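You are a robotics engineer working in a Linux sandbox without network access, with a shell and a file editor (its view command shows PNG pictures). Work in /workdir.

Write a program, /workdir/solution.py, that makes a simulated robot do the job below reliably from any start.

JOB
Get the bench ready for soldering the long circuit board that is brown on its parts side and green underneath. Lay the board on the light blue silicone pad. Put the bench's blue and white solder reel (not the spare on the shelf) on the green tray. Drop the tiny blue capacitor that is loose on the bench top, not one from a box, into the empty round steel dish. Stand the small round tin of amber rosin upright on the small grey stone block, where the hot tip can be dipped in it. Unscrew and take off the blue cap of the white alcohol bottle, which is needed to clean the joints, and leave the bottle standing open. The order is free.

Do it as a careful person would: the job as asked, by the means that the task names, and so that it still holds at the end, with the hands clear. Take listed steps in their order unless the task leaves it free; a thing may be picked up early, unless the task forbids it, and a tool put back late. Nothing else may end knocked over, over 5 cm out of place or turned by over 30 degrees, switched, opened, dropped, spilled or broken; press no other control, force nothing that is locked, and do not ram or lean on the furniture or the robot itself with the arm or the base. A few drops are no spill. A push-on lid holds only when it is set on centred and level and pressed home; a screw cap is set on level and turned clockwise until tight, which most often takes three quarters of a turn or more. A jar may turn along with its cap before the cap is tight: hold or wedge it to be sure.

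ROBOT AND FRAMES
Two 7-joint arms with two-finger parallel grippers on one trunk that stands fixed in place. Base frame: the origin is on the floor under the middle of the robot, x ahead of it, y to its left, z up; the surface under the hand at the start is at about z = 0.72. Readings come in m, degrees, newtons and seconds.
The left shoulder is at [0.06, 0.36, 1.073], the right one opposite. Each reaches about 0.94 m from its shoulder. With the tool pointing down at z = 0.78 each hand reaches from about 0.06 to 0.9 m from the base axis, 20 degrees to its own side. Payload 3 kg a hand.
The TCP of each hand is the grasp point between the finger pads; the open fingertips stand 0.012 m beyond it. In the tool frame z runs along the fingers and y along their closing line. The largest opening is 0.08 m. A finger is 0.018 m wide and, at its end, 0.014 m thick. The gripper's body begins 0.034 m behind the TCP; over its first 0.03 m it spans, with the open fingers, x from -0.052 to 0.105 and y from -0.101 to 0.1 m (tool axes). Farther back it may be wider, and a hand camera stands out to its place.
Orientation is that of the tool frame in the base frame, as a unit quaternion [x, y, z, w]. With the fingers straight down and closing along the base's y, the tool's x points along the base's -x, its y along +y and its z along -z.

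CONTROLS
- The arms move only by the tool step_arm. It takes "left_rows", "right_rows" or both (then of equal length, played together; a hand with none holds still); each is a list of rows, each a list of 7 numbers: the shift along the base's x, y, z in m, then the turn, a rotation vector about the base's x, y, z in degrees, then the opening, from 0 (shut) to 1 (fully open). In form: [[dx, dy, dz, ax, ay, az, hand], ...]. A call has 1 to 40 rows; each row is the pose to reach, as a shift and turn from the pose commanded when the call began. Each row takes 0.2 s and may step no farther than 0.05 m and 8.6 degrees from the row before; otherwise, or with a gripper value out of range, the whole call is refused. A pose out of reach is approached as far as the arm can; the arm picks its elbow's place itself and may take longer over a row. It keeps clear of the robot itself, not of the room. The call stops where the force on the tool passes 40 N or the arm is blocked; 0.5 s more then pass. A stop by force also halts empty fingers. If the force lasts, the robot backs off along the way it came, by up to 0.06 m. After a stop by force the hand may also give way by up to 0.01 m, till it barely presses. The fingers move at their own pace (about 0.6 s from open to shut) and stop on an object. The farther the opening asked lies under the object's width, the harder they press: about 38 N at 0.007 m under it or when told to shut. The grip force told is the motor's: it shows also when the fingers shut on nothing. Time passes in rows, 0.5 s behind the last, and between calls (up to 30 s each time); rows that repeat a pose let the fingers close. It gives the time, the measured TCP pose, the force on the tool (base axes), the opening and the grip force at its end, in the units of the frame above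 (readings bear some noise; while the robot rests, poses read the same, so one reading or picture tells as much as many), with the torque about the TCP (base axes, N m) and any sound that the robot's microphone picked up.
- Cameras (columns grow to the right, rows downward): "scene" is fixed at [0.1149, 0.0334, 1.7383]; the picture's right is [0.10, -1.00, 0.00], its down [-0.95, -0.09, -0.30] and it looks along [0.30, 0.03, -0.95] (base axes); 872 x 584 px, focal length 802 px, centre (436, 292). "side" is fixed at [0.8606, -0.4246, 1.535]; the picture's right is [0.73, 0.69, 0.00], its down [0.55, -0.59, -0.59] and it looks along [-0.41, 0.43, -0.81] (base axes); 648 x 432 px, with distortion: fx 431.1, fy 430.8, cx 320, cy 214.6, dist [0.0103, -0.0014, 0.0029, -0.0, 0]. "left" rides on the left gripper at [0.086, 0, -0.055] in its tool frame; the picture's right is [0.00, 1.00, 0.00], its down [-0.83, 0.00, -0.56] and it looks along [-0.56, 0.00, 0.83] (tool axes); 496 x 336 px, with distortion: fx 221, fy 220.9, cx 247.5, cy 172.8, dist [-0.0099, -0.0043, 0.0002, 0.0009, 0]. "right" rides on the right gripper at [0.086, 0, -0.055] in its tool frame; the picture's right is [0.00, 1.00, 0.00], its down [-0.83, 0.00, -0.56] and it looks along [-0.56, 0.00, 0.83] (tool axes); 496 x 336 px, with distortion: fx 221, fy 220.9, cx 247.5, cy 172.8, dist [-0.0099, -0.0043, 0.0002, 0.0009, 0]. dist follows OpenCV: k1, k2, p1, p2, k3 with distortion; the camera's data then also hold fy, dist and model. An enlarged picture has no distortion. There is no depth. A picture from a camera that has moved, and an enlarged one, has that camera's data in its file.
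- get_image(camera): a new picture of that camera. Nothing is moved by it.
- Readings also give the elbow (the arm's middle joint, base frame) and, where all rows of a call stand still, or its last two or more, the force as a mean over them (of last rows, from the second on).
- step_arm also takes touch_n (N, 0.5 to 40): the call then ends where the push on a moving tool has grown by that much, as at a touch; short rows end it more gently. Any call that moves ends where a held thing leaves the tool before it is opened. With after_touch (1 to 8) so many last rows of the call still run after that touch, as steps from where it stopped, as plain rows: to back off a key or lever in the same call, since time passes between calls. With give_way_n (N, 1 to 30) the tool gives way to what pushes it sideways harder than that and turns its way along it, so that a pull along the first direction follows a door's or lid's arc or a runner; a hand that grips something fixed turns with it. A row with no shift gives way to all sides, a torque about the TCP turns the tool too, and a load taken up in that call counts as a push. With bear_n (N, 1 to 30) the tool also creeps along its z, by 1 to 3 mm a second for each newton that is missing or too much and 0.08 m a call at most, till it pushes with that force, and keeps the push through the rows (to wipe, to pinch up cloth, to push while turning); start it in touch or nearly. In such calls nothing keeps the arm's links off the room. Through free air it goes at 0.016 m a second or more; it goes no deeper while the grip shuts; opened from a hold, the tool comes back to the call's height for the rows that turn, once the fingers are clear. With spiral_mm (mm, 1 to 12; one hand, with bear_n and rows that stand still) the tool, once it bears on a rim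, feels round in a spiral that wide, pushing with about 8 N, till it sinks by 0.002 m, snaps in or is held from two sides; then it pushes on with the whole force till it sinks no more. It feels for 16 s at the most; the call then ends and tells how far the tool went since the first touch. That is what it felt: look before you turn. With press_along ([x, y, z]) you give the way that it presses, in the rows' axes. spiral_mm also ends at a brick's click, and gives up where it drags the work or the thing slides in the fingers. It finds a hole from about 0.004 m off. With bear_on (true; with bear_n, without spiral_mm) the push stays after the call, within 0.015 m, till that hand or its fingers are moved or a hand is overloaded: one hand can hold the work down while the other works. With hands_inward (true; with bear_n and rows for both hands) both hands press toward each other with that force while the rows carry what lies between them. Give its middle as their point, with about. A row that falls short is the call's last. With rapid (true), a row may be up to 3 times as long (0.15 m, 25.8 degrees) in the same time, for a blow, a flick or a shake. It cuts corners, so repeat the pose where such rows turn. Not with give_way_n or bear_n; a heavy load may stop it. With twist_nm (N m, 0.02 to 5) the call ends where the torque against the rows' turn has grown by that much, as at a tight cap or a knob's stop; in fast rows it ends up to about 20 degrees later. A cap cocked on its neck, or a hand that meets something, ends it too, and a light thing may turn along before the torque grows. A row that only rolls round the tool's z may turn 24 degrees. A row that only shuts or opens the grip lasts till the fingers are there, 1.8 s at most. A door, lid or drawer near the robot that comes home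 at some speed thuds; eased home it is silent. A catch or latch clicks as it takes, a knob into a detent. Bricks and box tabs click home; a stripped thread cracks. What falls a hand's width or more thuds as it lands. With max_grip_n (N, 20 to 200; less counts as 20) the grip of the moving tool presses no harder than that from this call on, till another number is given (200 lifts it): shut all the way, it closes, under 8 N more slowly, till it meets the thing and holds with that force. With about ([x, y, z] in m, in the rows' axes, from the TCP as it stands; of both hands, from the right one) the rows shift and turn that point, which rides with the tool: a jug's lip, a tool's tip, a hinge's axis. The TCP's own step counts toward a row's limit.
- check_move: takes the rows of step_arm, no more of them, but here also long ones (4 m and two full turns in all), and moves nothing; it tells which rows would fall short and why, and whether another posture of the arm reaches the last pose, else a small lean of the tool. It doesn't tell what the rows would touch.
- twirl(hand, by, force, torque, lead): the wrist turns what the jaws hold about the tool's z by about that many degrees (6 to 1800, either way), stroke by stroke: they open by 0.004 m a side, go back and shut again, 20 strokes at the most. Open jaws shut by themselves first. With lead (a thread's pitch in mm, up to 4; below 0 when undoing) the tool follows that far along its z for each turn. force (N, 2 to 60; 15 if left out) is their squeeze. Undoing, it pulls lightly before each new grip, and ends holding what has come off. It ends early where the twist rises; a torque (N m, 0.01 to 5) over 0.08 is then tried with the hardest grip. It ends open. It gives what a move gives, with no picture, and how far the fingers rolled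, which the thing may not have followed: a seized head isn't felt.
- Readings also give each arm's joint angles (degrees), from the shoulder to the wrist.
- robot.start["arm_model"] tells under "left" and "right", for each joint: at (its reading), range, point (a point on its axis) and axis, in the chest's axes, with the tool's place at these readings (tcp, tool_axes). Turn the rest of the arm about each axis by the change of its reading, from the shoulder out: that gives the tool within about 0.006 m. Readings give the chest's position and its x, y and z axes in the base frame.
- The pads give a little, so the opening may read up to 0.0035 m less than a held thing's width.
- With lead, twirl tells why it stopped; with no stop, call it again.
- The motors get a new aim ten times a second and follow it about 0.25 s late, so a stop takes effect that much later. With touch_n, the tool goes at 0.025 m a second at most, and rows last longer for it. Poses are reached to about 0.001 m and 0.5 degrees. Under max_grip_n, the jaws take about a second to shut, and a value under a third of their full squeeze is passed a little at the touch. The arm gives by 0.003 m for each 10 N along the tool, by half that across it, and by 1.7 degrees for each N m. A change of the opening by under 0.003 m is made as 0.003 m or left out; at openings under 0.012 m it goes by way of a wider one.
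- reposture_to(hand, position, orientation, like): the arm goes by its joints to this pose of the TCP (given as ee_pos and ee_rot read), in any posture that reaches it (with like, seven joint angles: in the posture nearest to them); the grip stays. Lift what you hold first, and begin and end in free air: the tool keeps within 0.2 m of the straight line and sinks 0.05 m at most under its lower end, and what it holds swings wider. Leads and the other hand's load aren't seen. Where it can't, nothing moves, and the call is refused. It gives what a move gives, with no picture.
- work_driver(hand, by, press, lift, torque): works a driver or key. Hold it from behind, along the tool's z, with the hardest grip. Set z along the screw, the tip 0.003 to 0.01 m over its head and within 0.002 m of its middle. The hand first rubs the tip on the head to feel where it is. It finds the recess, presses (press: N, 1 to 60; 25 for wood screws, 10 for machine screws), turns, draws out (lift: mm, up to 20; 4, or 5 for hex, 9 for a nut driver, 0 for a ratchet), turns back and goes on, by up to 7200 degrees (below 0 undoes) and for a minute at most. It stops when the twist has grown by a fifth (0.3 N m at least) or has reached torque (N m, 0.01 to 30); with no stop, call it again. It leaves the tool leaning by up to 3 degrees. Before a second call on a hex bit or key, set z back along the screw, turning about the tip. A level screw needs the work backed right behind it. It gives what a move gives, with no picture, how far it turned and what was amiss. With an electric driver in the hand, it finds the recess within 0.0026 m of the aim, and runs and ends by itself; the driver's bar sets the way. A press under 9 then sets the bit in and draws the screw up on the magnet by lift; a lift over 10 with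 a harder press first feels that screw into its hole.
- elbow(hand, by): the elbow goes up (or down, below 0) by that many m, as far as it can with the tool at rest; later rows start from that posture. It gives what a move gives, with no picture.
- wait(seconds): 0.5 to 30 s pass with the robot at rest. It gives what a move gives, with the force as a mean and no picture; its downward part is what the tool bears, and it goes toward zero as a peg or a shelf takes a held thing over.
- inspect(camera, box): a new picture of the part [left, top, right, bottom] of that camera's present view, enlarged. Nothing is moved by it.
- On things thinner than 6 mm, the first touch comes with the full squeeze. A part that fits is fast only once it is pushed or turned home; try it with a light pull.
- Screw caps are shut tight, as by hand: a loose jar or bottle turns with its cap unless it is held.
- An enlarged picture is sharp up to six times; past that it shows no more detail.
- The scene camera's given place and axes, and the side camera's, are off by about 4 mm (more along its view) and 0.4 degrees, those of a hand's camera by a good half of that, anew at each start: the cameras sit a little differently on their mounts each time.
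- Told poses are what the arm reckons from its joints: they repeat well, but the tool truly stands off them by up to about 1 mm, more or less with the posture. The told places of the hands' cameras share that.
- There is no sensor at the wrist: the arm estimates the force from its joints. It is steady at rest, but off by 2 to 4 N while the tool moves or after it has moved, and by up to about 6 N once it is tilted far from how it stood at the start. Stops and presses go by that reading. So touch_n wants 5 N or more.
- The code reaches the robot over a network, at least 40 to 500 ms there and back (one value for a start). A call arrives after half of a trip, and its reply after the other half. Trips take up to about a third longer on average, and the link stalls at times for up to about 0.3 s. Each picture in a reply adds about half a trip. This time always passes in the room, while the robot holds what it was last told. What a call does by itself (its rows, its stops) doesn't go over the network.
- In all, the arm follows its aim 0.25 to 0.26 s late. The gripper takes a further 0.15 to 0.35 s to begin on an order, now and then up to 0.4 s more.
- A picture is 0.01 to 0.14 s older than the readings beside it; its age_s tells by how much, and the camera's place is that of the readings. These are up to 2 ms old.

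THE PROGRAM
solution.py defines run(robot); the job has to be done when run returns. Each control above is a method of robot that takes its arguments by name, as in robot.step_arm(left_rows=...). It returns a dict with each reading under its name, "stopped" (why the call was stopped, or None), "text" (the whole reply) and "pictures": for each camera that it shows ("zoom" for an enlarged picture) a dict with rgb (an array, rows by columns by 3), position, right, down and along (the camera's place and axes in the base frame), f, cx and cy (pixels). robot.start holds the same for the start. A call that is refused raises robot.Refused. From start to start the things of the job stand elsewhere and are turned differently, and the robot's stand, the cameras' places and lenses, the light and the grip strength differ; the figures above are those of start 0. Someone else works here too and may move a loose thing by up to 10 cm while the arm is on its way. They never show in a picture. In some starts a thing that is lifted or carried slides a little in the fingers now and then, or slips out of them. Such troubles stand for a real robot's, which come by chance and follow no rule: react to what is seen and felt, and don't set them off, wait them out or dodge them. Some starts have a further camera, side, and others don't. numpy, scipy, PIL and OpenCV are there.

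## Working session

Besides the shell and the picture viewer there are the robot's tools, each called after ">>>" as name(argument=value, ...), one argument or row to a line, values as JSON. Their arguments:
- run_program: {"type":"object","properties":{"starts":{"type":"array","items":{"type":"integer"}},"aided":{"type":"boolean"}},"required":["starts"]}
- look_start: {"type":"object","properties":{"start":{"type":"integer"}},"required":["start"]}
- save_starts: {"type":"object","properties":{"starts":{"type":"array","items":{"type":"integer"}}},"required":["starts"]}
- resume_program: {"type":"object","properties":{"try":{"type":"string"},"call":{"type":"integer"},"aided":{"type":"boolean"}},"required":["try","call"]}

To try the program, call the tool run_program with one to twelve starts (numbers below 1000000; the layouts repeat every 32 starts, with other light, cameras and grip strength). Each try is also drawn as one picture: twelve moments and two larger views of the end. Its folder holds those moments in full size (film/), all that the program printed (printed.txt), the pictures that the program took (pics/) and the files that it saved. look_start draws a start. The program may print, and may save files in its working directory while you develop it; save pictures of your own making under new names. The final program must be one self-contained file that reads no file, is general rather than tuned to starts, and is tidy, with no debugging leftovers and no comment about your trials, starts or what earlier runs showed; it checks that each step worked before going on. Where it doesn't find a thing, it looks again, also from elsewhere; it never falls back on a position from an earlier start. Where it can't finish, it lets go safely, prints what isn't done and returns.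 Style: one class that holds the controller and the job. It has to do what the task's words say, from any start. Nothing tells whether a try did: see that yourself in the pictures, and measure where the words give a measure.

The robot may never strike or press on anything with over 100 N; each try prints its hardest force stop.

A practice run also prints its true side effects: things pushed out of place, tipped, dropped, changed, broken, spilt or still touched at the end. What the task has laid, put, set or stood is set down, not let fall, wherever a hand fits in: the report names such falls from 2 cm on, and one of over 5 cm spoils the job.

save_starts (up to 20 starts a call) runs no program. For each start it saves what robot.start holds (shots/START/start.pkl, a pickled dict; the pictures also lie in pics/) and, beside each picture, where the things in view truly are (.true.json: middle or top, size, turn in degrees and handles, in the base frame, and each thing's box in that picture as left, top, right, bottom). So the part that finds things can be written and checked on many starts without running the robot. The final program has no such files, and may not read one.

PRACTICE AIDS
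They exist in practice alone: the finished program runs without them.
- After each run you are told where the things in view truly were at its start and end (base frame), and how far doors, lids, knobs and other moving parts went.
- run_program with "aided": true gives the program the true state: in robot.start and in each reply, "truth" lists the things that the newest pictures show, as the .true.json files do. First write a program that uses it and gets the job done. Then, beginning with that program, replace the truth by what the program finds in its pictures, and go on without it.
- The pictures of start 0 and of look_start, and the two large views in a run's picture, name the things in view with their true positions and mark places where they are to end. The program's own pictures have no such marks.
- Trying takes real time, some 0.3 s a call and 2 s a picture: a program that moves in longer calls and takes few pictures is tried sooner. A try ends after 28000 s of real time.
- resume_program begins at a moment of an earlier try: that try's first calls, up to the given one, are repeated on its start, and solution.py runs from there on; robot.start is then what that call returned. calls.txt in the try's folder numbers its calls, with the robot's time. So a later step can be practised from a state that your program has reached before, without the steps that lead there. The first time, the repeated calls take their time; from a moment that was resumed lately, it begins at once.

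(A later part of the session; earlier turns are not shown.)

View /workdir/view/a.png

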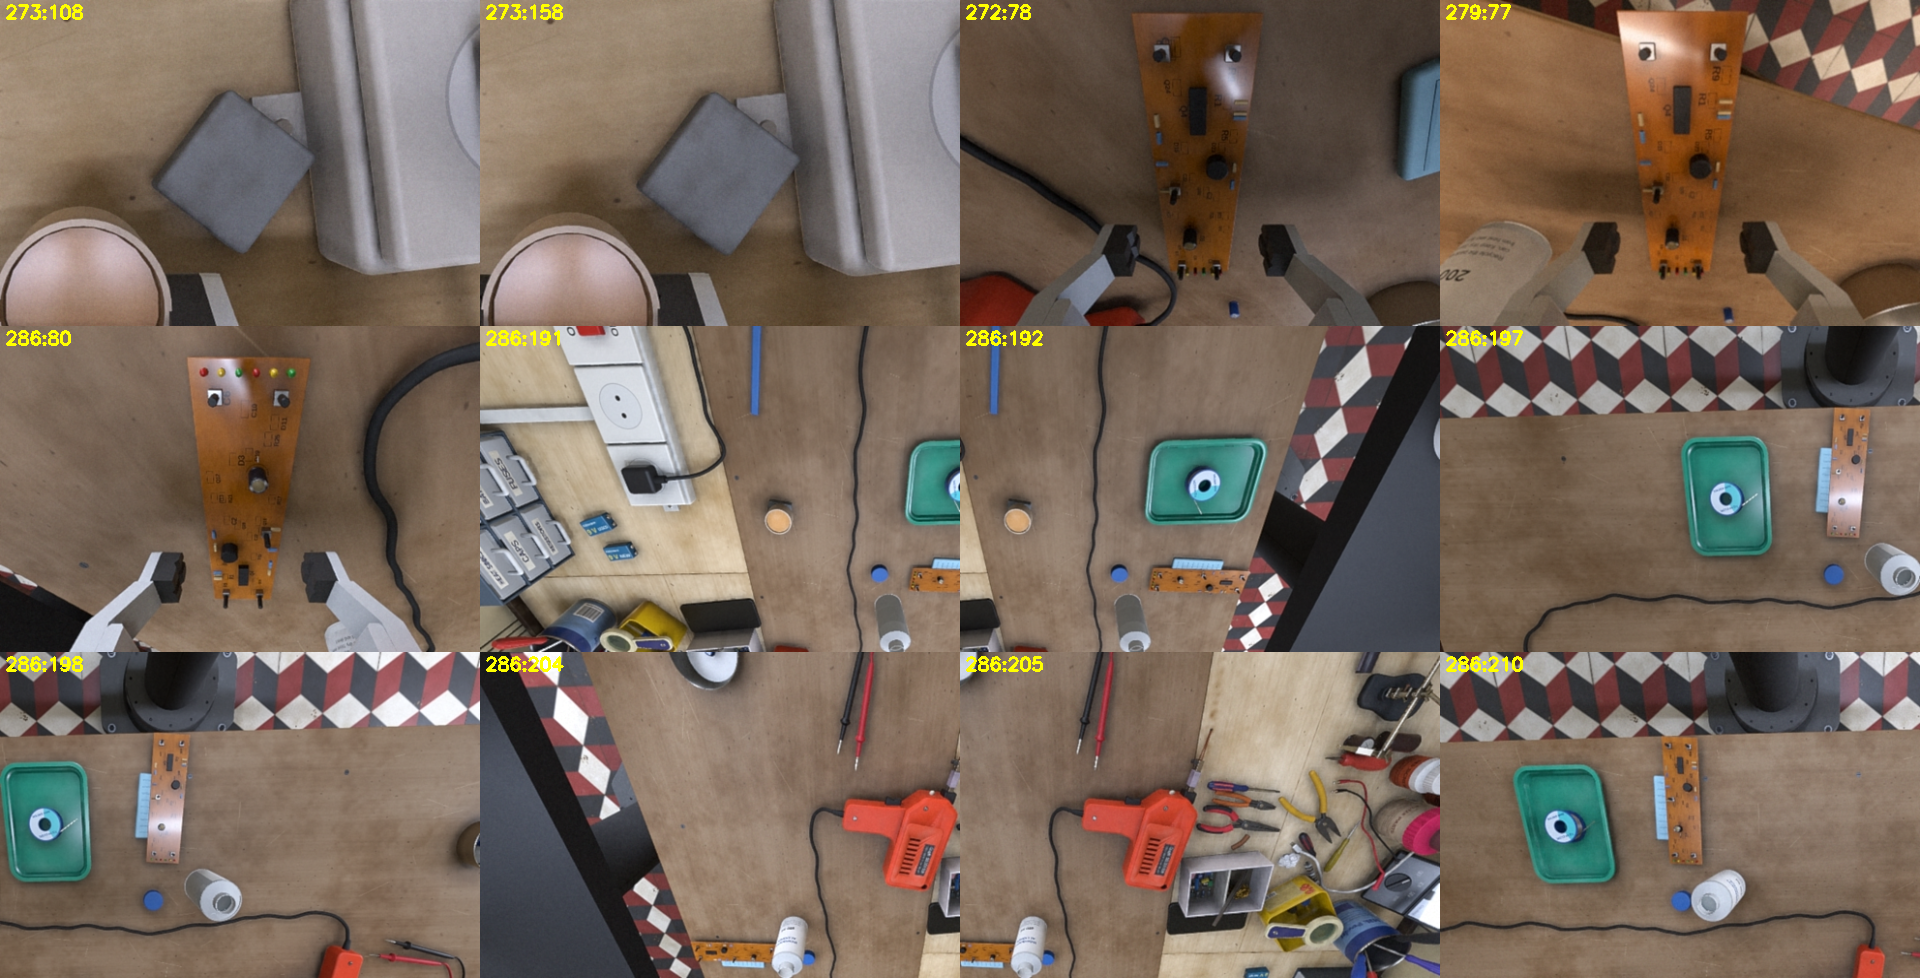

